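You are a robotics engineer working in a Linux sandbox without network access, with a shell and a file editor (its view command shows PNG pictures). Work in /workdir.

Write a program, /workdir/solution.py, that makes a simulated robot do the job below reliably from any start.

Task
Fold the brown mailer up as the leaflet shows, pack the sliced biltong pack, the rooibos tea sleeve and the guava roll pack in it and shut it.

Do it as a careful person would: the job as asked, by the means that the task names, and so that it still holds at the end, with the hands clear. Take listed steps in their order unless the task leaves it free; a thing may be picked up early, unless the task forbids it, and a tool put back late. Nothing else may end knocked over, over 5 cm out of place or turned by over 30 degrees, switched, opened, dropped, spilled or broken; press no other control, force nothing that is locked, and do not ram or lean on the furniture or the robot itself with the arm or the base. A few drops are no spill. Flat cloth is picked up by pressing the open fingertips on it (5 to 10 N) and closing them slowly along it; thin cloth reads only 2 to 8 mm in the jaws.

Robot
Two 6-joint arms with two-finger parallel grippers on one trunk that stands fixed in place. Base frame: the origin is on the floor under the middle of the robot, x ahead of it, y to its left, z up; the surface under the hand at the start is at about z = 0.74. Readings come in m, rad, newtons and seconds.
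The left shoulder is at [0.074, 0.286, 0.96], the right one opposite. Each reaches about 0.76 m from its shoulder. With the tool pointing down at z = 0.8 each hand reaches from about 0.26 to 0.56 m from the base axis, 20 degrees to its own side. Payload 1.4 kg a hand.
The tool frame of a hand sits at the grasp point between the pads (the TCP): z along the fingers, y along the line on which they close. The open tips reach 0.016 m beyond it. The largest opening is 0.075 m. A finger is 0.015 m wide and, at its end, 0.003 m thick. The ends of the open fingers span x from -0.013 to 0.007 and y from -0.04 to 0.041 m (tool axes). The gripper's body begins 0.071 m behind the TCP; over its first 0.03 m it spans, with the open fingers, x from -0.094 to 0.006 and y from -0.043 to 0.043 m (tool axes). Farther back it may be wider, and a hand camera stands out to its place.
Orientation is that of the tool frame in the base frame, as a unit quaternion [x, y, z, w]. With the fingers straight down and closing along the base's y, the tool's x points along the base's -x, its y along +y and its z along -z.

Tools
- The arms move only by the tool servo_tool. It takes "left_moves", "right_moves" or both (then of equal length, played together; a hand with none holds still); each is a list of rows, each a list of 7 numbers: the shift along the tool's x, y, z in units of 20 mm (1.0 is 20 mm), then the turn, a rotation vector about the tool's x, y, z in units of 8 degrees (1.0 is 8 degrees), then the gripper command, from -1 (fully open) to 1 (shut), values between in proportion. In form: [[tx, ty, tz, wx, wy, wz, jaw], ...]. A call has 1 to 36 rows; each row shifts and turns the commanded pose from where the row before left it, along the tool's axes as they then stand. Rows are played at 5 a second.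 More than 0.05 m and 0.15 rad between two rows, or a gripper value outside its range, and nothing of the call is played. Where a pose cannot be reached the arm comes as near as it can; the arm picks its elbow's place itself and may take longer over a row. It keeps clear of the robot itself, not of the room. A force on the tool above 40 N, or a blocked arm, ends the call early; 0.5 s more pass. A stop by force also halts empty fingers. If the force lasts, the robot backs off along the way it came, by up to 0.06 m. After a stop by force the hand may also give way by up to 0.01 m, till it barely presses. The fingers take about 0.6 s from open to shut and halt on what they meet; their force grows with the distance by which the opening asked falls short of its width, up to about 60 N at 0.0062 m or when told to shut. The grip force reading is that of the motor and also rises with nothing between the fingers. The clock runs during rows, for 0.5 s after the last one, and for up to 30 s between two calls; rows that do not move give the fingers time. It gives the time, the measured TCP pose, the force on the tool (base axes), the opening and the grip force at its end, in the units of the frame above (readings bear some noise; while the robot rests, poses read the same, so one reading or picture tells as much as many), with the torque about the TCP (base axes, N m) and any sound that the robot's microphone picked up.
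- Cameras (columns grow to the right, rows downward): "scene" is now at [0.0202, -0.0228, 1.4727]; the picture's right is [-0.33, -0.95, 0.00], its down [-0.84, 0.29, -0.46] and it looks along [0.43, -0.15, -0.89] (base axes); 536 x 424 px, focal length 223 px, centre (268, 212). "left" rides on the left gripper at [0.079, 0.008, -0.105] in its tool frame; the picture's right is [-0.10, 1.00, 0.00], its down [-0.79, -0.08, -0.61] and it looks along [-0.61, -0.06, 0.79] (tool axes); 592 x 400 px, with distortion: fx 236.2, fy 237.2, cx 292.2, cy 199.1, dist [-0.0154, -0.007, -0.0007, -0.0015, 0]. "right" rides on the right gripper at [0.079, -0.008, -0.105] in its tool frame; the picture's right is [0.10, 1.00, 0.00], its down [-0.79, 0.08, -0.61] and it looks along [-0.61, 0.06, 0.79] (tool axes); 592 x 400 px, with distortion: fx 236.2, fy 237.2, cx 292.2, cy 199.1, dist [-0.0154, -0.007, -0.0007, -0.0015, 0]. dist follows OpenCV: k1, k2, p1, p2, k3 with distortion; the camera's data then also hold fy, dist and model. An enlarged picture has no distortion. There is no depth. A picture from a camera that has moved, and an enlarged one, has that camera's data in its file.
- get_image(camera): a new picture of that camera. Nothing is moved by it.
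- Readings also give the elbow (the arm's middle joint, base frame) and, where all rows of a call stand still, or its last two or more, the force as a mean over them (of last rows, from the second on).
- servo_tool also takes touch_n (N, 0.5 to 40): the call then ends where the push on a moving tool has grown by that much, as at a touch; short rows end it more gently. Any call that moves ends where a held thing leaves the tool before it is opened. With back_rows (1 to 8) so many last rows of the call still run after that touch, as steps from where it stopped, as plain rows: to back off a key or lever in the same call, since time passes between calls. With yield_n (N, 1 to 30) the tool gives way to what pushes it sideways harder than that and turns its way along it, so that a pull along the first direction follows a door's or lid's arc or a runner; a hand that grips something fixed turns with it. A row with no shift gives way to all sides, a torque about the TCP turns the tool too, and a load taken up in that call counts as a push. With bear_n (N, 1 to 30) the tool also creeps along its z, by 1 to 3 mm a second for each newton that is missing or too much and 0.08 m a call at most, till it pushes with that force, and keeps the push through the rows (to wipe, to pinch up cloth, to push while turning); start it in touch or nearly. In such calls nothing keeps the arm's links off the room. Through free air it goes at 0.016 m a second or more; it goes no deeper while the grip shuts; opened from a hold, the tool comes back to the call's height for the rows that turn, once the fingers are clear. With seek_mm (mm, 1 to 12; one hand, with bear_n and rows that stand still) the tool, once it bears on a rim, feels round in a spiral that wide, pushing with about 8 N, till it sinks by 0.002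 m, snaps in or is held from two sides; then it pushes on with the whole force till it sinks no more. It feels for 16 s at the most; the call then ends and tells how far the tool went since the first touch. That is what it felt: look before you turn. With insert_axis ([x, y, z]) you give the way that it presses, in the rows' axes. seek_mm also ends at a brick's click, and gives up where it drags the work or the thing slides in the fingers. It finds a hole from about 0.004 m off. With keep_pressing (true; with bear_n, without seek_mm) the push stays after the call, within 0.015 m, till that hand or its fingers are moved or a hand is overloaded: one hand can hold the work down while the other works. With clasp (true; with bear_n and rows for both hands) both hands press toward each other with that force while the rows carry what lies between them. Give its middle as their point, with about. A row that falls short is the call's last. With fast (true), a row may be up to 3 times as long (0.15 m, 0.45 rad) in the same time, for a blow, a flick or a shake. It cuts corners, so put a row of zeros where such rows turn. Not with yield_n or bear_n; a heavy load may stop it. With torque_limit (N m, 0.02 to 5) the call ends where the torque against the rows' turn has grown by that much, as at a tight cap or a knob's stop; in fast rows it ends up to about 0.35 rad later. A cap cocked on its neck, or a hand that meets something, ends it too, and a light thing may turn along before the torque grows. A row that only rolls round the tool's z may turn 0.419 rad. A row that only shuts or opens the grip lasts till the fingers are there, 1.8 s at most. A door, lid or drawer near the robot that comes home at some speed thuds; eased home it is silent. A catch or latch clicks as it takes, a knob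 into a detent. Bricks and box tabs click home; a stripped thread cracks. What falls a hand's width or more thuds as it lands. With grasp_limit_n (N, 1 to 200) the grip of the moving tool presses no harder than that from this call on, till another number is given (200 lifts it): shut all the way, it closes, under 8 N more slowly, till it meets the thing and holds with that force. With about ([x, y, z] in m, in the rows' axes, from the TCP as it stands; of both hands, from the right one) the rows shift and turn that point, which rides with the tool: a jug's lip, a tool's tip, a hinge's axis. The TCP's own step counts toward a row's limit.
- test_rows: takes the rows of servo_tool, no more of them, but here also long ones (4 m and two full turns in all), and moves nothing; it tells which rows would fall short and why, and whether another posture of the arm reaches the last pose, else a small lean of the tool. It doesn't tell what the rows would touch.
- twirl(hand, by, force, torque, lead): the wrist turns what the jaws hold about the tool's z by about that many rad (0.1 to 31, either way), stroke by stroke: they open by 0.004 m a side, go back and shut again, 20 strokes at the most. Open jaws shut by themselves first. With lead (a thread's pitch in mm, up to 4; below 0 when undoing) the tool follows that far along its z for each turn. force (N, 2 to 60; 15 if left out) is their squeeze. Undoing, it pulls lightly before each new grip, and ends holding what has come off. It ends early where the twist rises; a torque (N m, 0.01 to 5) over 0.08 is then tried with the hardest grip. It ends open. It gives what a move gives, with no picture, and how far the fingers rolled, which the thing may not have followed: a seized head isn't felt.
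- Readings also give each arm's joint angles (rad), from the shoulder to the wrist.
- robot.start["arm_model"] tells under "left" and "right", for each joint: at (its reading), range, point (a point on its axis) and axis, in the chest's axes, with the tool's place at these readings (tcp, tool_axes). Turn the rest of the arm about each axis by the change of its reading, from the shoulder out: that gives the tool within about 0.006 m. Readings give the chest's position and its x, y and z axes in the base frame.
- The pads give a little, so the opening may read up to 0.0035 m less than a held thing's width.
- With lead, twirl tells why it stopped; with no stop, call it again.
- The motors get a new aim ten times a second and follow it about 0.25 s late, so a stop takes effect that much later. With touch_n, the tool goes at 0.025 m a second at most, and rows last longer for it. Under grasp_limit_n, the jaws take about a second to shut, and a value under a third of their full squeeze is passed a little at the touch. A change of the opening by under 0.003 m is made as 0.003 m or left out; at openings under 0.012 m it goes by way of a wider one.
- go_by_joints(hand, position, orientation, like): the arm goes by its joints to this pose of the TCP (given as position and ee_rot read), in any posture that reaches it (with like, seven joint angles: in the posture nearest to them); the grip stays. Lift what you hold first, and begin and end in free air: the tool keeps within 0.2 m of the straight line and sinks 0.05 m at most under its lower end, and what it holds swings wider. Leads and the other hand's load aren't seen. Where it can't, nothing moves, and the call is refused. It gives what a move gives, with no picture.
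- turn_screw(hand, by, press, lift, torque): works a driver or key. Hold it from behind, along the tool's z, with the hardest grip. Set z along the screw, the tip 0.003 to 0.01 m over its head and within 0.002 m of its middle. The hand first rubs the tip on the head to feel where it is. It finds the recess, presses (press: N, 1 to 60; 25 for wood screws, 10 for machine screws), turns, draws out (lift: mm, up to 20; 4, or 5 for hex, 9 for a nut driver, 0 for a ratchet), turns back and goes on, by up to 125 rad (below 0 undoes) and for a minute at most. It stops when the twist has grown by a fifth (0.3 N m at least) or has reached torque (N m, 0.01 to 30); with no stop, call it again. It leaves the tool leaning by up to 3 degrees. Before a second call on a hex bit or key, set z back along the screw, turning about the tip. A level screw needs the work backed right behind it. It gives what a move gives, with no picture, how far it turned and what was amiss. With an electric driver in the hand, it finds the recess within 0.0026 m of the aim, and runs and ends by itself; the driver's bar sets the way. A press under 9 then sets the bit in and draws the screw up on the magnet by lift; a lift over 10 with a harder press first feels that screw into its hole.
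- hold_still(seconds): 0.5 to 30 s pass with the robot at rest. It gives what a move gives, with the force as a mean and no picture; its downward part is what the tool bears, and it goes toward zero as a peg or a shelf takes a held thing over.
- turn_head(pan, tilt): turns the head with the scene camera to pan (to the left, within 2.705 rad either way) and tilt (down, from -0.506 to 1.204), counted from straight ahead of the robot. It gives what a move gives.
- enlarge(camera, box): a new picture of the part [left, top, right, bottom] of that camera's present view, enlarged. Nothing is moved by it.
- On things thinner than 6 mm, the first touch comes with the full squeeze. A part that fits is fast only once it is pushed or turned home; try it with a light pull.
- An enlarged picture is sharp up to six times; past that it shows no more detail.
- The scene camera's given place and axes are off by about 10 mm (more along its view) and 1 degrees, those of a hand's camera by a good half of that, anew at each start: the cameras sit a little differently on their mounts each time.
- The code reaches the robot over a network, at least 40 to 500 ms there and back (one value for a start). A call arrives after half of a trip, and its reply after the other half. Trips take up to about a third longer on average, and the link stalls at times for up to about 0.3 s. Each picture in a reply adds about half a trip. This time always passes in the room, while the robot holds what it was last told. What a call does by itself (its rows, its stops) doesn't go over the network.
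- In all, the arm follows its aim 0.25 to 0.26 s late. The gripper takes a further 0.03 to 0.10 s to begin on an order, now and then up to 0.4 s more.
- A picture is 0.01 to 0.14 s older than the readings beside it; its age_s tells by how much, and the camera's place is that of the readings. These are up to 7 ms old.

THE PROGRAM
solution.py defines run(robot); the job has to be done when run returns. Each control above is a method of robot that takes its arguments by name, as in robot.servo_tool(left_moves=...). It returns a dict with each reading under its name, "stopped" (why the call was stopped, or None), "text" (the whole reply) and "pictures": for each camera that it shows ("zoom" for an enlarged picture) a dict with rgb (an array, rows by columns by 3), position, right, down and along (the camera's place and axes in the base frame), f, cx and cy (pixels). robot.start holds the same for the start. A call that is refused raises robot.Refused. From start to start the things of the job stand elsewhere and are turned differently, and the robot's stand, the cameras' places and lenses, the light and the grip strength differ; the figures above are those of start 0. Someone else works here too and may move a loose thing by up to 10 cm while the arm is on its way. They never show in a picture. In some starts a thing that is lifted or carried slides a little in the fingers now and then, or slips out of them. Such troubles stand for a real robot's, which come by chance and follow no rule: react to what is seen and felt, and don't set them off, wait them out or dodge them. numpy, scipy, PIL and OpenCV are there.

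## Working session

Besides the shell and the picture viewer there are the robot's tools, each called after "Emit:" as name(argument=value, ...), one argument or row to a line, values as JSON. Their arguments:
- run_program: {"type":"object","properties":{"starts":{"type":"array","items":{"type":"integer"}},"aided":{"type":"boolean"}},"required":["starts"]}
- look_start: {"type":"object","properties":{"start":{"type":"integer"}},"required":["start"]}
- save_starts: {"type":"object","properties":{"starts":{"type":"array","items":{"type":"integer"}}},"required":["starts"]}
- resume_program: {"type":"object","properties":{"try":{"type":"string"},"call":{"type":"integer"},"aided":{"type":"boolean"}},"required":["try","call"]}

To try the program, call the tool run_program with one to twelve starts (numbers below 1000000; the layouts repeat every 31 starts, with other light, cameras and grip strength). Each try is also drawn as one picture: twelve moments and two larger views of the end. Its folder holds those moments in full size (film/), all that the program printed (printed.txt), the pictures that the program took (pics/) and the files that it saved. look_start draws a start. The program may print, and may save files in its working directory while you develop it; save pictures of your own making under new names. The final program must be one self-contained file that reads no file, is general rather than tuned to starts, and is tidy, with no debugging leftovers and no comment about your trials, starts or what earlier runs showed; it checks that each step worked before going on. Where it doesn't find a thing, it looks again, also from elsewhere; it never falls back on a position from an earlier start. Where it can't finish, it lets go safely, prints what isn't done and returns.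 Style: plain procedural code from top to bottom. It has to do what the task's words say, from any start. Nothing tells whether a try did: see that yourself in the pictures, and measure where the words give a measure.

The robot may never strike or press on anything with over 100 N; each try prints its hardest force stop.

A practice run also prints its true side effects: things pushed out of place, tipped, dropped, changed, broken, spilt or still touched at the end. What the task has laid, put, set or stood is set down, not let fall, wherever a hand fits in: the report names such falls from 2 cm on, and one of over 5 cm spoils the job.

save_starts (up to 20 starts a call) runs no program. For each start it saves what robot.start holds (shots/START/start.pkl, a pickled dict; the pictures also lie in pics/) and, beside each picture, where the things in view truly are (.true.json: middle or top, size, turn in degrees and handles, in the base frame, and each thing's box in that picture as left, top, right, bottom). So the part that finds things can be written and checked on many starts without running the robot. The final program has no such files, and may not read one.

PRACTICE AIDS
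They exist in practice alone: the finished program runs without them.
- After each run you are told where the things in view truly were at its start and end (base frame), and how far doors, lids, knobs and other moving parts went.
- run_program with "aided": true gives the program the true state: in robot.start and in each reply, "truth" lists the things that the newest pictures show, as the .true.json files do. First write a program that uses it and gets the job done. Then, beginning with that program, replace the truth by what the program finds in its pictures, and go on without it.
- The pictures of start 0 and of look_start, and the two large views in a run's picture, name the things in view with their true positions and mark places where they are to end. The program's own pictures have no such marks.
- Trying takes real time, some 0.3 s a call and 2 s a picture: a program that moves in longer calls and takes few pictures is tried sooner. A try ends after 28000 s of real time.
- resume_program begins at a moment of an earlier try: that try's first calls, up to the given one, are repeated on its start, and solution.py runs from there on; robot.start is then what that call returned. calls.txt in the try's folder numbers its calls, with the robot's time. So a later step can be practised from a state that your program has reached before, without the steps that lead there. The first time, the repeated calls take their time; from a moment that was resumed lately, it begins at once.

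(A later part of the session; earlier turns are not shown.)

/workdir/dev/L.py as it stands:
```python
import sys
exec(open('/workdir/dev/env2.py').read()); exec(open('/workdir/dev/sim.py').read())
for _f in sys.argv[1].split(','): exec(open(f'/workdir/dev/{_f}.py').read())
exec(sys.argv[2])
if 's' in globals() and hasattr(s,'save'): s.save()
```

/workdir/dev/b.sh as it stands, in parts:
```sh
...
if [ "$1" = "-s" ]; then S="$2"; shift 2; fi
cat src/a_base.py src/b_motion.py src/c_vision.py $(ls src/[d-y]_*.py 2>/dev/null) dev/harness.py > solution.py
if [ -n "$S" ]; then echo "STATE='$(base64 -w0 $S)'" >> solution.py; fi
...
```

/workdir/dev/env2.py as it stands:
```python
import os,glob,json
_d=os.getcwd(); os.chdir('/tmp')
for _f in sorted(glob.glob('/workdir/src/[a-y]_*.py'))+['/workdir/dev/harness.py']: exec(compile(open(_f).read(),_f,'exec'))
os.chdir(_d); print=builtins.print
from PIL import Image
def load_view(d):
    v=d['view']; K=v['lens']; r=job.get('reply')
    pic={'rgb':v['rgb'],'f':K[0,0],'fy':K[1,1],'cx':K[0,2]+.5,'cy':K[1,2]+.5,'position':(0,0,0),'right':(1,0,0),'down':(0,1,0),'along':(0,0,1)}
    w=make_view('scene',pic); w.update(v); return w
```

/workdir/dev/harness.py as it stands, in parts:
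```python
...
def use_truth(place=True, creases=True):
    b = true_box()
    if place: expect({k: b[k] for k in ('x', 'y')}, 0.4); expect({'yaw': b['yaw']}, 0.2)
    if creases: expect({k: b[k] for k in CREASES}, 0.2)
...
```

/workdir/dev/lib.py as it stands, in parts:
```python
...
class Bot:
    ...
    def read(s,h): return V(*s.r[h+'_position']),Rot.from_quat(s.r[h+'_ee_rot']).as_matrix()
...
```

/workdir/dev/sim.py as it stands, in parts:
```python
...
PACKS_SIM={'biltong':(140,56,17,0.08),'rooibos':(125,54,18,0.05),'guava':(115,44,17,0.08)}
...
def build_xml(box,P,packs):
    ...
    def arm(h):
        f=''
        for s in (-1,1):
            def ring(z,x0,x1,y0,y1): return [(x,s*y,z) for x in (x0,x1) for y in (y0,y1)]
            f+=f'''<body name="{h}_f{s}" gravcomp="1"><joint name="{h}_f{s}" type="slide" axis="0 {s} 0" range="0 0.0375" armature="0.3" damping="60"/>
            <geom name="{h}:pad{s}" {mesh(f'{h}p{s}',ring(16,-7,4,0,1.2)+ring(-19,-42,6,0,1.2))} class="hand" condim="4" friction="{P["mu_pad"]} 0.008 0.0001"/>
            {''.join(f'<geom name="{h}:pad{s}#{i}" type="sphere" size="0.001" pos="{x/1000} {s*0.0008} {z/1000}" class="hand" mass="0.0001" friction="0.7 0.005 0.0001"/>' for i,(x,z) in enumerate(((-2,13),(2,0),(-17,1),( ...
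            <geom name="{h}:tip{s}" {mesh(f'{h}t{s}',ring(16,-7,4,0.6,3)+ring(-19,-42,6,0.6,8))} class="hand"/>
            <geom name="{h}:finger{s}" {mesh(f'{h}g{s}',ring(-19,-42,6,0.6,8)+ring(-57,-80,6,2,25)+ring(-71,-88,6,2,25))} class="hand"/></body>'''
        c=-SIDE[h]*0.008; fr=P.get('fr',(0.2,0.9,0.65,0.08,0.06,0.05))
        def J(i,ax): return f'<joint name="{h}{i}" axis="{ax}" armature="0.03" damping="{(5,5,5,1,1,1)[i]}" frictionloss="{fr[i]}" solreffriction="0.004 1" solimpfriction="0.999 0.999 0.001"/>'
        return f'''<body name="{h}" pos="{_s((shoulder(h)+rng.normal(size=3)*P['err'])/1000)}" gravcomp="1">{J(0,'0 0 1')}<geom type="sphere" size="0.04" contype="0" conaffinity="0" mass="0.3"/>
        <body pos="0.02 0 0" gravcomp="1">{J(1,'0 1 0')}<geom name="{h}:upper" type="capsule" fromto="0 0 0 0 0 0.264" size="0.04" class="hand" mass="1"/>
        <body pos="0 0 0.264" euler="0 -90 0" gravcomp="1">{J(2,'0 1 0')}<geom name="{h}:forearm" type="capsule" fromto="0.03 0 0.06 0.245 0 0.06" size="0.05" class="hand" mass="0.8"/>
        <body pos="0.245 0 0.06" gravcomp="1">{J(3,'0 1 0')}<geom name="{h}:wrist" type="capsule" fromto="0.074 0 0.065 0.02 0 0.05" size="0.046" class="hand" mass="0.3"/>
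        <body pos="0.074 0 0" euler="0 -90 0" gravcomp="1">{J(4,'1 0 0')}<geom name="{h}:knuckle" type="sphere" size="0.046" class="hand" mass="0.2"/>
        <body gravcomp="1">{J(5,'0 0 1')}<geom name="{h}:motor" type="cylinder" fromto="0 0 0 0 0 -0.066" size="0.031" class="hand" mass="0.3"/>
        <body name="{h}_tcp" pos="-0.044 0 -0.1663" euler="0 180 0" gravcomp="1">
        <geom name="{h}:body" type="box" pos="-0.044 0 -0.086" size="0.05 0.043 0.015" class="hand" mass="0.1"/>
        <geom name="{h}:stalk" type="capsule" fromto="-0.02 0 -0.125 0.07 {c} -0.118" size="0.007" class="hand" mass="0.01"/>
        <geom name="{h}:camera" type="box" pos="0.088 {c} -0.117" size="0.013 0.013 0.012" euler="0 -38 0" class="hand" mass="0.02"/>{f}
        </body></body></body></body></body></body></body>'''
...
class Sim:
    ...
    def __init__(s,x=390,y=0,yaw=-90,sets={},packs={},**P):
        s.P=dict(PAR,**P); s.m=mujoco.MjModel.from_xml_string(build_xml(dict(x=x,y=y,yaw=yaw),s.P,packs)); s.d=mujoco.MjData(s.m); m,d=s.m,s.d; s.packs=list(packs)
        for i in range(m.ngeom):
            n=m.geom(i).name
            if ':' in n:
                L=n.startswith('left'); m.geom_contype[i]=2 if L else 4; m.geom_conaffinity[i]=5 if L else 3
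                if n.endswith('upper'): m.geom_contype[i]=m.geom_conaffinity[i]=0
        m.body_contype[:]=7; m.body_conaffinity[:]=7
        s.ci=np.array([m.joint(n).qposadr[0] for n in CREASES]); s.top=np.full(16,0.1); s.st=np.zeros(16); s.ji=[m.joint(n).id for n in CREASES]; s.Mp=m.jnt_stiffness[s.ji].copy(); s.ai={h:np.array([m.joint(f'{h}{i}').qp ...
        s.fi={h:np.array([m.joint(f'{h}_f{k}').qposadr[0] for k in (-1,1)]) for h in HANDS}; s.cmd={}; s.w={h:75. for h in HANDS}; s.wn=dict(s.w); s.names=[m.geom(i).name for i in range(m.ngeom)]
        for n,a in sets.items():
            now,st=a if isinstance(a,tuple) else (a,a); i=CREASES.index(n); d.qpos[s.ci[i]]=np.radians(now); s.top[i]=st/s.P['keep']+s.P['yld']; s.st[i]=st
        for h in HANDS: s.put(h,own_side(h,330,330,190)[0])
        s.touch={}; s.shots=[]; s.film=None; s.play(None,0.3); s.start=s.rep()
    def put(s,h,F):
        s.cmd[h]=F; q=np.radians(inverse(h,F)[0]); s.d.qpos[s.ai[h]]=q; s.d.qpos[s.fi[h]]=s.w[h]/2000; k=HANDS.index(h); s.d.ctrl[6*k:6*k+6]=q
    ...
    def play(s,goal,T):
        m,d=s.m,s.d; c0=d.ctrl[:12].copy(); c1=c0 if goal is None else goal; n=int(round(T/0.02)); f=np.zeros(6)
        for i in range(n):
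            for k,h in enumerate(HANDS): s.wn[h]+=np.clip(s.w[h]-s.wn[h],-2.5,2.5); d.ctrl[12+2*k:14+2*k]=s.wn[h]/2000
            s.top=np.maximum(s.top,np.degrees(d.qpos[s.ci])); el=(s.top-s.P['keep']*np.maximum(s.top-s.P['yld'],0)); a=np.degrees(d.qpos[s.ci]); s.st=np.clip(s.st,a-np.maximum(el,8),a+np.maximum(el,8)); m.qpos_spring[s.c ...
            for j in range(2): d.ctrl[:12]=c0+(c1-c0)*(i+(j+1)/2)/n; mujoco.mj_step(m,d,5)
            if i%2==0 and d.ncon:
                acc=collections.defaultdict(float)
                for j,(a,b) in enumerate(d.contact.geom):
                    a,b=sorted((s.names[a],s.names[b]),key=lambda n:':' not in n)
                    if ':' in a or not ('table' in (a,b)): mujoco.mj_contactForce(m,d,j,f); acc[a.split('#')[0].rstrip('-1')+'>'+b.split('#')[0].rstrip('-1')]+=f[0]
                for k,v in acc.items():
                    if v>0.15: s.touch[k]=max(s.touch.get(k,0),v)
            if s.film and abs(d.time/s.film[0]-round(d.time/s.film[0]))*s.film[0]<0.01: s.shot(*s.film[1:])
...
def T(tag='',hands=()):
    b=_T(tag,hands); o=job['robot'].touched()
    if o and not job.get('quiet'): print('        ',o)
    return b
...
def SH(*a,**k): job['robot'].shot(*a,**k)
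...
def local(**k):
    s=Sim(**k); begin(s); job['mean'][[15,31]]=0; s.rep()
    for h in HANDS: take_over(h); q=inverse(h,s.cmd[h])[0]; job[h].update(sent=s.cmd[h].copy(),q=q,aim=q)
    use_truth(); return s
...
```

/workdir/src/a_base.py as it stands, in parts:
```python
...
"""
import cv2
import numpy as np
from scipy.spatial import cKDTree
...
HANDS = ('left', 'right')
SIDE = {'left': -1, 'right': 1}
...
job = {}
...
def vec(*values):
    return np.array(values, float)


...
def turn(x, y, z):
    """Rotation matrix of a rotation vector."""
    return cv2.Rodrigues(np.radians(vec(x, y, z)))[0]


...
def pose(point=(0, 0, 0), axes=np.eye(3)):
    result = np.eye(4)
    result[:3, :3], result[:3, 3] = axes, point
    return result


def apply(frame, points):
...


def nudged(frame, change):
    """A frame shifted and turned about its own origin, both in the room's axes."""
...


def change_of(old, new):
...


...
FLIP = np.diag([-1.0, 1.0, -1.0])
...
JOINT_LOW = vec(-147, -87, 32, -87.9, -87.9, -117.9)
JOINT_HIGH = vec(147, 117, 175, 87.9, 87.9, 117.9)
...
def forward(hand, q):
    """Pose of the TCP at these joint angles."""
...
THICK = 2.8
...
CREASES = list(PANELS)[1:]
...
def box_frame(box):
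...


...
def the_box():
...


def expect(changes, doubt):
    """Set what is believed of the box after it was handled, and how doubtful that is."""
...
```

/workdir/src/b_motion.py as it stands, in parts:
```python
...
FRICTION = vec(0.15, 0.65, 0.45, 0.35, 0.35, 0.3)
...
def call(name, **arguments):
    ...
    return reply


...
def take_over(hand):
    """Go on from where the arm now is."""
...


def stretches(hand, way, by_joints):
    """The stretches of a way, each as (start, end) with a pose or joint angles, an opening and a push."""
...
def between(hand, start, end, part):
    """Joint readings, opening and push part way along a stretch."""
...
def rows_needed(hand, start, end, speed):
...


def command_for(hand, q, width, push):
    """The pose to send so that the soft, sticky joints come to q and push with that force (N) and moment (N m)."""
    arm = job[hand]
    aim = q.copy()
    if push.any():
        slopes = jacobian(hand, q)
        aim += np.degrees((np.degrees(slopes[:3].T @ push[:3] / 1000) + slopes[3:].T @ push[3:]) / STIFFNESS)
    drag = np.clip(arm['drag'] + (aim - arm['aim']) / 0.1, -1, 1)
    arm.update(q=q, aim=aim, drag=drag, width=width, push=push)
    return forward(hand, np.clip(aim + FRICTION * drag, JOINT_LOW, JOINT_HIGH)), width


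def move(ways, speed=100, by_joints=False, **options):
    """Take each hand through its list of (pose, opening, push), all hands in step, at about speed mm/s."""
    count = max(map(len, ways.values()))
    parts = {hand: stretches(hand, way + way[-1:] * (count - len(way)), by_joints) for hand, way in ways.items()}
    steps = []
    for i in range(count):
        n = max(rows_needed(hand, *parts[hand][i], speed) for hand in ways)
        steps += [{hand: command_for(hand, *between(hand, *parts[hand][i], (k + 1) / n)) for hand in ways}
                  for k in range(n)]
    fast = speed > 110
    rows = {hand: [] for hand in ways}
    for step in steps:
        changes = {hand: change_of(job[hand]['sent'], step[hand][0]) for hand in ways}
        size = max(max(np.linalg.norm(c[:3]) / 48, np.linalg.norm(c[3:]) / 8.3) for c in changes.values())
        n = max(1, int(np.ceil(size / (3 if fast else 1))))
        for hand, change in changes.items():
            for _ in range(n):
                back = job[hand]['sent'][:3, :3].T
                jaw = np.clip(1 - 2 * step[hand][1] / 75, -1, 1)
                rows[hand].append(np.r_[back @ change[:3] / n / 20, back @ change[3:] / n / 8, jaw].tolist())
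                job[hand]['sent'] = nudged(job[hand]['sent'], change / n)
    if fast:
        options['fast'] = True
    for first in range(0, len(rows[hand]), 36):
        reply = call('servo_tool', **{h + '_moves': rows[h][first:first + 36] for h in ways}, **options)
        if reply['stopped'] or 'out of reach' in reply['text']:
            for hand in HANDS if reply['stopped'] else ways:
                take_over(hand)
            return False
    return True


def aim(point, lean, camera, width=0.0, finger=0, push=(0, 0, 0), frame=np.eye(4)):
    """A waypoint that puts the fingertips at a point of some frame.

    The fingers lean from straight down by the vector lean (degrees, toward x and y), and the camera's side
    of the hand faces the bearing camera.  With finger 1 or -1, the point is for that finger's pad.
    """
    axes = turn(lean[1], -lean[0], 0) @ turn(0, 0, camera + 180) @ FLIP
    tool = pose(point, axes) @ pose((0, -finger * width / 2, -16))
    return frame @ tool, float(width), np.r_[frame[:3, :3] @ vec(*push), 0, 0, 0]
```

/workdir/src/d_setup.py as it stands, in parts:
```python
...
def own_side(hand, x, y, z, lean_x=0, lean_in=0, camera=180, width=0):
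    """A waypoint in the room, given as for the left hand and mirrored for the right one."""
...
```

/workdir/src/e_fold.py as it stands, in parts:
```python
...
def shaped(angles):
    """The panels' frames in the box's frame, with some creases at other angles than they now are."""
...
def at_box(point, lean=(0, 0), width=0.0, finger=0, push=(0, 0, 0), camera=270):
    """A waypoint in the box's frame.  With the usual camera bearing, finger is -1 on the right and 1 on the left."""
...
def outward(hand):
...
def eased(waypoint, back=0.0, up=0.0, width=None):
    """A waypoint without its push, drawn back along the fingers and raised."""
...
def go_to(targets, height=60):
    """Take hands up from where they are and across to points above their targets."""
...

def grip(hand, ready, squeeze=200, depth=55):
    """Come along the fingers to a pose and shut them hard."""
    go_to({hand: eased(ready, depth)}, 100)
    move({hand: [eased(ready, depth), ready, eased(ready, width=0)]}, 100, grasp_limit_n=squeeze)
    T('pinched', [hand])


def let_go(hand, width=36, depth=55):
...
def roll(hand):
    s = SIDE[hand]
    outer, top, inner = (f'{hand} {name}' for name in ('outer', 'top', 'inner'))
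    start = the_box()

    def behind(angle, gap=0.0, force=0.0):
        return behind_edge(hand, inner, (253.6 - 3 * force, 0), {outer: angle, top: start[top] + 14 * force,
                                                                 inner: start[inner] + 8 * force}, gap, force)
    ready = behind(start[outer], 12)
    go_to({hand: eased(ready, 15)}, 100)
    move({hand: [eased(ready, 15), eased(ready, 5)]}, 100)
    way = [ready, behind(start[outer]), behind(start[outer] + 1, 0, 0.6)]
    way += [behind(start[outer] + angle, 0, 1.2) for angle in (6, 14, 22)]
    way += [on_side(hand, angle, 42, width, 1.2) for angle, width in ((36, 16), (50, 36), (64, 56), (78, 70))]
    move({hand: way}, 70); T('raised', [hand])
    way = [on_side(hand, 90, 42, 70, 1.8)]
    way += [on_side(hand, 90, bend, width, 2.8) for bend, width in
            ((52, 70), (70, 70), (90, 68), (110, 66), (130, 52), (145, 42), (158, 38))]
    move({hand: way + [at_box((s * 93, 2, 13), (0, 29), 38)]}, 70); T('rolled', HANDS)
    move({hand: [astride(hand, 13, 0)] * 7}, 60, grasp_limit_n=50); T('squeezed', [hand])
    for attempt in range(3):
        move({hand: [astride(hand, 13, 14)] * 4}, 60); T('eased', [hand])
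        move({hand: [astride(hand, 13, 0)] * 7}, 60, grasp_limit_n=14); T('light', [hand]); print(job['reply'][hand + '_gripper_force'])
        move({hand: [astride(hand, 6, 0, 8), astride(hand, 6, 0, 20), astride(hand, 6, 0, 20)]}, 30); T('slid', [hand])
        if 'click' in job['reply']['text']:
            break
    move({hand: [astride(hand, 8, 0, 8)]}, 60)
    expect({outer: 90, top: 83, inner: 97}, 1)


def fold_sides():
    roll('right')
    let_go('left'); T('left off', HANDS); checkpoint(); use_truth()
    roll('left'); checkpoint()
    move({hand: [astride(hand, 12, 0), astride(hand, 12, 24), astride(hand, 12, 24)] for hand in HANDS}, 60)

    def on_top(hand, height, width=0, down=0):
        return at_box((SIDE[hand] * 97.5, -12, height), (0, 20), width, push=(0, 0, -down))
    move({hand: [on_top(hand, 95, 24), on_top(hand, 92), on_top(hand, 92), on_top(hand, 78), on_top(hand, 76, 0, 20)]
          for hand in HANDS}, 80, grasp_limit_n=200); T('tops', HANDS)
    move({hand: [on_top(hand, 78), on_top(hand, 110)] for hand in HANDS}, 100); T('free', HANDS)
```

```bash
cd /workdir && python - <<'E'
p='src/b_motion.py'; t=open(p).read()
i=t.index("def move("); j=t.index("def aim(")
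t=t[:i]+'''def move(ways, speed=100, by_joints=False, **options):
    """Take each hand through its list of (pose, opening, push), all hands in step, at about speed mm/s."""
    count = max(map(len, ways.values()))
    parts = {hand: stretches(hand, way + way[-1:] * (count - len(way)), by_joints) for hand, way in ways.items()}
    states = [{hand: job[hand] for hand in ways}]
    for i in range(count):
        n = max(rows_needed(hand, *parts[hand][i], speed) for hand in ways)
        for k in range(n):
            last = states[-1]
            state = {hand: next_state(hand, last[hand], *between(hand, *parts[hand][i], (k + 1) / n)) for hand in ways}
            changes = {hand: change_of(last[hand]['sent'], state[hand]['sent']) for hand in ways}
            size = max(max(np.linalg.norm(c[:3]) / 48, np.linalg.norm(c[3:]) / 8.3) for c in changes.values())
            pieces = max(1, int(np.ceil(size / (3 if speed > 110 else 1))))
            states += [{hand: {**state[hand], 'sent': nudged(last[hand]['sent'], changes[hand] * (j + 1) / pieces)}
                        for hand in ways} for j in range(pieces)]
    if speed > 110:
        options['fast'] = True
    job['clicks'] = 0
    return all(play(states[first:first + 37], options) for first in range(0, len(states) - 1, 36))


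def play(states, options):
    """Send the rows that lead through these states of the arms; tells whether all of them were played."""
    rows = {hand + '_moves': [] for hand in states[0]}
    for old, new in zip(states, states[1:]):
        for hand in new:
            change, back = change_of(old[hand]['sent'], new[hand]['sent']), old[hand]['sent'][:3, :3].T
            jaw = np.clip(1 - 2 * new[hand]['width'] / 75, -1, 1)
            rows[hand + '_moves'].append(np.r_[back @ change[:3] / 20, back @ change[3:] / 8, jaw].tolist())
    reply = call('servo_tool', **rows, **options)
    job['clicks'] += reply['text'].count('click')
    job.update(states[-1])
    if reply['stopped']:
        for hand in HANDS:
            take_over(hand)
        return False
    shortfalls = re.findall(r'(left|right) hand out of reach\\D*(\\d+).*?short by ([\\d.]+) m', reply['text'])
    for hand, row, short in shortfalls:
        old, new = states[int(row) - 1], states[int(row)]
        change = change_of(old[hand]['sent'], new[hand]['sent'])
        part = max(0, 1 - 1000 * float(short) / max(np.linalg.norm(change[:3]), 1))
        job.update({other: new[other] for other in new if other not in [entry[0] for entry in shortfalls]})
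        job[hand] = {**new[hand], 'sent': nudged(old[hand]['sent'], change * part)}
    return not shortfalls


'''+t[j:]
t=t.replace('''def command_for(hand, q, width, push):
    """The pose to send so that the soft, sticky joints come to q and push with that force (N) and moment (N m)."""
    arm = job[hand]
    aim = q.copy()''','''def next_state(hand, arm, q, width, push):
    """The pose to send so that the soft, sticky joints come to q and push with that force (N) and moment (N m)."""
    aim = q.copy()''')
t=t.replace('''    arm.update(q=q, aim=aim, drag=drag, width=width, push=push)
    return forward(hand, np.clip(aim + FRICTION * drag, JOINT_LOW, JOINT_HIGH)), width
''','''    sent = forward(hand, np.clip(aim + FRICTION * drag, JOINT_LOW, JOINT_HIGH))
    return {'sent': sent, 'q': q, 'aim': aim, 'drag': drag, 'width': width, 'push': push}
''')
open(p,'w').write(t)
p='src/a_base.py'; t=open(p).read()
t=t.replace("import cv2\n","import re\n\nimport cv2\n"); open(p,'w').write(t)
p='src/e_fold.py'; t=open(p).read()
t=t.replace("if 'click' in job['reply']['text']:","if job['clicks']:").replace("on_top(hand, 76, 0, 20)","on_top(hand, 76, 0, 17)"); open(p,'w').write(t)
p='dev/sim.py'; t=open(p).read()
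t=t.replace('pos="-0.044 0 -0.086" size="0.05 0.043 0.015"','pos="-0.044 0 -0.083" size="0.05 0.043 0.018"')
t=t.replace("s.top=np.maximum(s.top,np.degrees(d.qpos[s.ci]));","s.top=np.maximum(s.top,abs(np.degrees(d.qpos[s.ci])));")
t=t.replace("        for h in HANDS: s.put(h,own_side(h,330,330,190)[0])","""        if s.P.get('tray'):
            for n in CREASES:
                if n not in ('lid','flap') and 'wing' not in n:
                    i=CREASES.index(n); d.qpos[s.ci[i]]=np.pi/2; s.top[i]=175; s.st[i]=90; m.jnt_range[s.ji[i]]=np.radians((89.7,90.3)); m.jnt_solref[s.ji[i]]=(0.004,1); m.jnt_solimp[s.ji[i],:2]=0.999
            for (n,p),z in zip(packs.items(),(11.4,29,46.6)):
                if abs(p[0]-x)<30 and abs(p[1]-y)<30: d.qpos[m.jnt_qposadr[m.body(n).jntadr[0]]+2]=z/1000
        for h in HANDS: s.put(h,own_side(h,330,330,190)[0])""")
open(p,'w').write(t)
E
cat > src/g_lid.py <<'E'


# ---------------------------------------------------------------- the lid

def on_flap(hand, lid, flap, width=0.0, down=0.0):
    """A firm grip on the end of the tuck flap, the hand lying in the flap's plane."""
    s = SIDE[hand]
    frame = shaped({'lid': lid, 'flap': flap})['flap']
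    tool = aim((s * 38, 294, 0), (0, 0), 0, frame=np.eye(4))[0]
    axes = frame[:3, :3] @ turn(-90, 0, 0) @ turn(0, 42 * s, 0) @ turn(0, 0, outward(hand) + 180) @ FLIP
    tool = pose(apply(frame, (s * 30, 295, 0)), axes) @ pose((0, 0, -16))
    return box_frame(the_box()) @ tool, float(width), vec(0, 0, -down, 0, 0, 0)


def round_wing(hand, angle, gap=0.0, force=0.0):
    """Shut fingertips on the outer face of a lid's wing."""
    s, wing = SIDE[hand], hand + ' wing'
    frame = shaped({wing: angle})[wing]
    tip = apply(frame, (s * 140, 207, -THICK / 2 - gap - np.interp(angle, (0, 90, 170), (8, 7, 3))))
    return at_box(tip, (-32 * s, np.interp(angle, (0, 90), (5, 26))), push=force * frame[:3, 2], camera=outward(hand))


def take_flap(hand):
    box = the_box()
    grip(hand, on_flap(hand, box['lid'], box['flap'], 40), depth=50, height=280)
    move({hand: [on_flap(hand, 0, 0, down=8)]}, 60)
    expect({'lid': 0, 'flap': 0}, 2)


def crease_wing(hand):
    """While the other hand holds the lid, swing a wing round onto it, so that it stands square when let go."""
    wing = hand + ' wing'
    start = the_box()[wing]
    ready = round_wing(hand, start, 16)
    go_to({hand: eased(ready, 70)}, 200)
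    move({hand: [eased(ready, 70), ready]}, 100); SH(-60, 30, (0, 40, 170), 520)
    move({hand: [round_wing(hand, angle, 0, 2.8) for angle in np.linspace(start, 170, 11)]}, 70); T('swept', HANDS); SH(-90, 30, (0, 40, 170), 520)
    move({hand: [round_wing(hand, angle, 4) for angle in (145, 125, 100, 75)] + [eased(round_wing(hand, 70, 8), 70)]}, 120)
    expect({wing: 90}, 8); T(wing); use_truth()


def fold_wings():
    take_flap('right'); T('flap held', HANDS)
    crease_wing('left')
    take_flap('left'); T('flap held', HANDS); SH(-90, 30, (0, 40, 170), 520)
    let_go('right', 40, 60)
    crease_wing('right')
E
python - <<'E'
p='/workdir/src/e_fold.py'; t=open(p).read()
t=t.replace('''def grip(hand, ready, squeeze=200, depth=55):''','''def grip(hand, ready, squeeze=200, depth=55, height=100):''').replace("go_to({hand: eased(ready, depth)}, 100)","go_to({hand: eased(ready, depth)}, height)")
open(p,'w').write(t)
E
cat > dev/g2.py <<'E'
def tray(x=395,y=0,**k):
    return local(x=x,y=y,tray=1,packs={n:(x,y,90) for n in PACKS_SIM},**k)
E
python dev/L.py g2 "s=tray(); fold_wings()" 2>&1 | sed 's/front=9.* back=9. //; s/[LR][oit]=[89]. //g; s/[LR][fb]e=[89].//g'
```

```text
  IK [1] right -1.4 [-5.5 10.9 79.8 89.3  0.   5.5]
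  LIMIT 1 {'right': (np.float64(0.7), array([-1. , 15. , 75.4, 87.2,  6.8, 15.4]))}
[2] pinched (395,-0,-90.0)     | r tip[ 29.1  60.8 232.6] e[-1.  -0.5 -2.3] F[-0.1  1.5  2.5] w3.0
         biltong>rooibos:2 floor>biltong:3 R:pad>flap:57 rooibos>guava:1
[3] flap held (395,-0,-90.0)     | l tip[-330.   -64.9  190. ] e[0. 0. 0.] F[-0. -0. -0.] w75.0 | r tip[ 29.1  60.7 232.5] e[-1.  -0.6 -2.4] F[-0.2  0.8  9.7] w3.0
         biltong>rooibos:1 floor>biltong:2 R:pad>flap:57 rooibos>guava:1
[6] swept (397,-0,-90.9) lid=-2 flap=3   Lw=164   | l tip[-57.   49.6 146.6] e[-10.1   3.1  -0.1] F[-4.9 -8.8  0.9] w-0.1 | r tip[ 29.2  65.7 231.2] e[ 0.1  5.3 -3.6] F[-0.4 -0.2  8.1] w3.0
         biltong>rooibos:2 floor>biltong:3 L:tip>Lwing:6 R:pad>flap:57 rooibos>guava:1
[7] left wing (397,-0,-90.9)   Lw=87  
         biltong>rooibos:1 floor>biltong:2 L:pad>Lwing:1 L:tip>Lwing:5 R:pad>flap:57 rooibos>guava:1
[9] pinched (397,-0,-90.9) flap=-2   Lw=85   | l tip[-29.   60.  232.5] e[ 1.  -0.6 -2.3] F[0.1 1.4 2.4] w3.0
         biltong>rooibos:1 floor>biltong:2 L:pad>flap:57 R:pad>flap:57 rooibos>guava:1
[10] flap held (397,-0,-90.9)   Lw=85   | l tip[-29.   59.8 232.4] e[ 1.  -0.3 -2.5] F[ 2.1  9.6 14. ] w3.0 | r tip[ 29.3  59.7 230.4] e[ 0.2 -0.3 -4.4] F[-0.6  0.7  9.1] w3.0
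         biltong>rooibos:1 floor>biltong:2 L:pad>flap:57 R:pad>flap:58 rooibos>guava:1
[14] swept (398,-1,-90.0) flap=3   Lw=84   Rw=165 | l tip[-29.1  64.7 230.7] e[ 0.6  5.3 -4.1] F[1.6 3.2 9.6] w3.0 | r tip[ 55.7  49.1 146.7] e[9.5 3.2 0. ] F[ 4.8 -8.7  0.8] w-0.1
         biltong>rooibos:1 floor>biltong:2 L:pad>flap:57 R:pad>flap:13 R:pad>Rwing:3 R:tip>Rwing:7 rooibos>guava:1
[15] right wing (398,-1,-90.0)   Lw=84   Rw=88
         biltong>rooibos:1 floor>biltong:2 L:pad>flap:58 R:pad>Rwing:0 R:tip>Rwing:5 rooibos>guava:1
```

```bash
cd /workdir; ls; ls src dev; wc -l src/*.py dev/*.py; cat dev/b.sh; cat src/a_base.py
```

```text
__pycache__
dev
pics
runs
shots
solution.py
src
start0
dev:
L.py
b.sh
build.sh
cal.pkl
cal1.py
cal2.py
cal3.py
col.py
coll.py
dry.py
e1.py
e10.py
e11.py
e12.py
e2.py
e3.py
e4.py
e5.py
e6.py
e7.py
e8.py
e9.py
e_fold_bars.py
e_fold_v2.py
env.py
env2.py
f1.py
f2.py
g1.py
g2.py
g3.py
g4.py
g5.py
h1.py
h2.py
h3.py
h4.py
h5.py
harness.py
kin0.py
lib.py
log.sh
mont.py
rect.py
sim.py
vis.py

src:
a_base.py
b_motion.py
c_vision.py
d_setup.py
e_fold.py
g_lid.py
   237 src/a_base.py
   133 src/b_motion.py
   228 src/c_vision.py
    33 src/d_setup.py
   320 src/e_fold.py
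    47 src/g_lid.py
     5 dev/L.py
    17 dev/cal1.py
    30 dev/cal2.py
    19 dev/cal3.py
    20 dev/col.py
    10 dev/coll.py
    52 dev/dry.py
    21 dev/e1.py
    20 dev/e10.py
    24 dev/e11.py
    18 dev/e12.py
    22 dev/e2.py
    19 dev/e3.py
    25 dev/e4.py
    37 dev/e5.py
    19 dev/e6.py
    31 dev/e7.py
    21 dev/e8.py
    19 dev/e9.py
   203 dev/e_fold_bars.py
   273 dev/e_fold_v2.py
    21 dev/env.py
     9 dev/env2.py
    45 dev/f1.py
    43 dev/f2.py
     6 dev/g1.py
     2 dev/g2.py
    27 dev/g3.py
    33 dev/g4.py
    31 dev/g5.py
    24 dev/h1.py
    14 dev/h2.py
     4 dev/h3.py
     6 dev/h4.py
    12 dev/h5.py
    87 dev/harness.py
    16 dev/kin0.py
   105 dev/lib.py
    19 dev/mont.py
    20 dev/rect.py
   183 dev/sim.py
   144 dev/vis.py
  2754 total
#!/bin/bash
# b.sh [-s STATEFILE] files... : build solution.py from src + harness + files
cd /workdir; S=""
if [ "$1" = "-s" ]; then S="$2"; shift 2; fi
cat src/a_base.py src/b_motion.py src/c_vision.py $(ls src/[d-y]_*.py 2>/dev/null) dev/harness.py > solution.py
if [ -n "$S" ]; then echo "STATE='$(base64 -w0 $S)'" >> solution.py; fi
cat "$@" >> solution.py
python -m py_compile solution.py
"""Fold the brown mailer, pack three things into it and shut it.

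Lengths are in mm and angles in degrees.  The room's frame is the robot's base
frame with z = 0 on the table.  The box's frame lies under the middle of its
floor: X to its right, Y toward its lid, Z up.
"""
import re

import cv2
import numpy as np
from scipy.spatial import cKDTree
from scipy.spatial.transform import Rotation

HANDS = ('left', 'right')
SIDE = {'left': -1, 'right': 1}
OTHER = {'left': 'right', 'right': 'left'}
TABLE_HEIGHT = 740.0
job = {}


class GiveUp(Exception):
    """A step could not be done."""


# ---------------------------------------------------------------- geometry

def vec(*values):
    return np.array(values, float)


def unit(v):
    return np.asarray(v, float) / np.linalg.norm(v)


def sin(angle):
    return np.sin(np.radians(angle))


def cos(angle):
    return np.cos(np.radians(angle))


def wrap(angle, period=360.0):
    return (angle + period / 2) % period - period / 2


def turn(x, y, z):
    """Rotation matrix of a rotation vector."""
    return cv2.Rodrigues(np.radians(vec(x, y, z)))[0]


def turn_of(matrix):
    """Rotation vector of a rotation matrix."""
    return Rotation.from_matrix(matrix).as_rotvec(degrees=True)


def pose(point=(0, 0, 0), axes=np.eye(3)):
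    result = np.eye(4)
    result[:3, :3], result[:3, 3] = axes, point
    return result


def apply(frame, points):
    return np.asarray(points, float) @ frame[:3, :3].T + frame[:3, 3]


def nudged(frame, change):
    """A frame shifted and turned about its own origin, both in the room's axes."""
    return pose(frame[:3, 3] + change[:3], turn(*change[3:]) @ frame[:3, :3])


def change_of(old, new):
    return np.r_[new[:3, 3] - old[:3, 3], turn_of(new[:3, :3] @ old[:3, :3].T)]


def room_point(point):
    """A point of the base frame, in metres, as a point of the room's frame."""
    return vec(*point) * 1000 - vec(0, 0, TABLE_HEIGHT)


# ---------------------------------------------------------------- the arms

FLIP = np.diag([-1.0, 1.0, -1.0])
WRIST_TO_TCP = vec(44, 0, 166.3)
UPPER_ARM, FOREARM, FOREARM_BEND, WRIST = 264.0, 252.24, 13.761, 74.0
JOINT_LOW = vec(-147, -87, 32, -87.9, -87.9, -117.9)
JOINT_HIGH = vec(147, 117, 175, 87.9, 87.9, 117.9)


def shoulder(hand):
    return vec(60, -300 * SIDE[hand], 220)


def forward(hand, q):
    """Pose of the TCP at these joint angles."""
    forearm = q[1] + q[2] - 90
    wrist = forearm + q[3]
    out = 20 + UPPER_ARM * sin(q[1]) + FOREARM * cos(forearm - FOREARM_BEND) + WRIST * cos(wrist)
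    up = UPPER_ARM * cos(q[1]) - FOREARM * sin(forearm - FOREARM_BEND) - WRIST * sin(wrist)
    swing = turn(0, 0, q[0])
    axes = swing @ turn(0, wrist - 90, 0) @ turn(q[4], 0, 0) @ turn(0, 0, q[5]) @ FLIP
    return pose(shoulder(hand) + swing @ vec(out, 0, up) + axes @ WRIST_TO_TCP, axes)


def inverse(hand, frame):
    """Joint angles for a pose of the TCP, and the room left to the nearest limit."""
    centre = apply(frame, -WRIST_TO_TCP) - shoulder(hand)
    swing = np.degrees(np.arctan2(centre[1], centre[0]))
    m = turn(0, 0, -swing) @ frame[:3, :3] @ FLIP
    wrist = np.degrees(np.arctan2(m[0, 2], m[2, 2])) + 90
    out = np.hypot(*centre[:2]) - 20 - WRIST * cos(wrist)
    up = centre[2] + WRIST * sin(wrist)
    slack = UPPER_ARM + FOREARM - 4 - np.hypot(out, up)
    span = np.clip(np.hypot(out, up), 30, UPPER_ARM + FOREARM - 4)
    upper = np.degrees(np.arctan2(out, up) - np.arccos(
        (span ** 2 + UPPER_ARM ** 2 - FOREARM ** 2) / (2 * span * UPPER_ARM)))
    bend = np.degrees(np.arccos((span ** 2 - UPPER_ARM ** 2 - FOREARM ** 2) / (2 * UPPER_ARM * FOREARM)))
    forearm = upper + bend - 90 + FOREARM_BEND
    q = vec(swing, upper, forearm - upper + 90, wrap(wrist - forearm),
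            np.degrees(np.arcsin(np.clip(-m[1, 2], -1, 1))), np.degrees(np.arctan2(m[1, 0], m[1, 1])))
    return q, min((q - JOINT_LOW).min(), (JOINT_HIGH - q).min(), slack / 2)


def jacobian(hand, q):
    """Shift (mm) and turn (degrees) of the TCP for one degree of each joint."""
    here = forward(hand, q)
    return np.array([change_of(here, forward(hand, q + 0.01 * e)) * 100 for e in np.eye(6)]).T


# ---------------------------------------------------------------- the blank

THICK = 2.8


def mirrored(half):
    return half + [(-x, y) for x, y in half[::-1]]


def blank_panels():
    """Each panel's parent, a point of its crease, the crease's axis and its outline on the flat blank."""
    panels = {
        'floor': (None, None, None, mirrored([(103.2, -61.5), (103.2, 61.5)])),
        'front': ('floor', (0, -61.5), (-1, 0), mirrored(
            [(0, -122.5), (5, -123.5), (9.5, -128), (11, -133), (100.4, -133), (100.4, -61.5)])),
        'back': ('floor', (0, 61.5), (1, 0), mirrored([(100.4, 61.5), (100.4, 134.4)])),
        'lid': ('back', (0, 134.4), (1, 0), mirrored([(92, 134.4), (92, 253.7)])),
        'flap': ('lid', (0, 253.7), (1, 0), mirrored(
            [(87, 253.7), (87, 300), (85.5, 308), (81, 314.5), (74.5, 319), (67, 320.4)]))}
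    ear = [(100, 65), (154, 65), (157, 68), (157, 116.5), (132.5, 129.5), (100, 132)]
    for hand, s in SIDE.items():
        for name, parent, crease, outline in (
                ('outer', 'floor', 103.2, [(103.2, -62.7), (176.3, -62.7), (176.3, 62.7), (103.2, 62.7)]),
                ('top', hand + ' outer', 176.3, [(176.3, -58.5), (183.2, -58.5), (183.2, 58.5), (176.3, 58.5)]),
                ('inner', hand + ' top', 183.2, [(183.2, -58.5), (253.6, -55.5), (253.6, 55.5), (183.2, 58.5)]),
                ('front ear', 'front', 100, [(x, -y) for x, y in ear]),
                ('back ear', 'back', 100, ear),
                ('wing', 'lid', 92, [(92, 137.5), (103, 139.5), (117, 145.5), (131, 155.5), (144, 169.5),
                                     (155.6, 187.5), (155.6, 224), (92, 246)])):
            panels[f'{hand} {name}'] = (parent, (s * crease, 0), (0, -s), [(s * x, y) for x, y in outline])
    return panels


PANELS = blank_panels()
CREASES = list(PANELS)[1:]
BOX_KEYS = ['x', 'y', 'yaw'] + CREASES
SLOTS = [[(s * 94.3, t * 19.5), (s * 99, t * 19.5), (s * 99, t * 45), (s * 94.3, t * 45)]
         for s in (-1, 1) for t in (-1, 1)]


def box_frame(box):
    return pose((box['x'], box['y'], 0), turn(0, 0, box['yaw']))


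def panel_frames(box):
    """For each panel, the frame that carries points of the flat blank's middle plane into the room."""
    frames = {'floor': box_frame(box) @ pose((0, 0, THICK / 2))}
    for name in CREASES:
        parent, point, axis, _ = PANELS[name]
        point, axes = vec(*point, 0), turn(*vec(*axis, 0) * box[name])
        frames[name] = frames[parent] @ pose(point - axes @ point, axes)
    return frames


# ---------------------------------------------------------------- what is believed
# One Kalman filter holds the arms' and cameras' errors, the box's place and its creases' angles.
# An arm has six joint offsets, a shift, its camera's shift and turn, and a gain for sag.

PART = {'left': slice(0, 16), 'right': slice(16, 32), 'scene': slice(32, 38), 'box': slice(38, 57)}
MIDDLE_POSTURE = vec(0, 35, 105, 30, 0, 0)


def first_belief():
    arm = [2.5] * 6 + [12] * 3 + [5] * 3 + [0.6] * 3 + [0.4]
    job['mean'] = np.zeros(57)
    job['mean'][[15, 31]] = -0.6
    job['spread'] = np.diag(vec(*arm, *arm, 8, 8, 12, 1, 1, 1, 300, 300, 180, *[0.05] * 16) ** 2)


def the_box():
    return dict(zip(BOX_KEYS, job['mean'][PART['box']]))


def expect(changes, doubt):
    """Set what is believed of the box after it was handled, and how doubtful that is."""
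    for key, value in changes.items():
        i = PART['box'].start + BOX_KEYS.index(key)
        job['mean'][i] = value
        job['spread'][i, :] = job['spread'][:, i] = 0
        job['spread'][i, i] = doubt ** 2


def may_have_slid(shift, angle):
    i = PART['box'].start
    job['spread'][i:i + 3, i:i + 3] += np.diag(vec(shift, shift, angle) ** 2)


def arm_errors(hand, mean=None):
    """An arm's joint offsets, joint gains and shift."""
    errors = (job['mean'] if mean is None else mean)[PART[hand]]
    middle = MIDDLE_POSTURE + vec(40 * SIDE[hand], 0, 0, 0, 0, 0)
    gains = vec(1, 1, 1, 1, 1, 0) * np.radians(errors[15])
    shift = errors[6:9] + (forward(hand, middle) - forward(hand, middle + errors[:6]))[:3, 3]
    return errors[:6] - gains * middle, 1 + gains, shift


def true_pose(hand, q, mean=None):
    """Where the TCP truly is when the joints read q."""
    offsets, gains, shift = arm_errors(hand, mean)
    return pose(shift) @ forward(hand, q * gains + offsets)


def joints_for(hand, frame):
    """The joint readings at which the TCP truly has this pose, and the room left to the nearest limit."""
    offsets, gains, shift = arm_errors(hand)
    q, room = inverse(hand, pose(-shift) @ frame)
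    q = (q - offsets) / gains
    return q, min(room, (q - JOINT_LOW).min(), (JOINT_HIGH - q).min())
```

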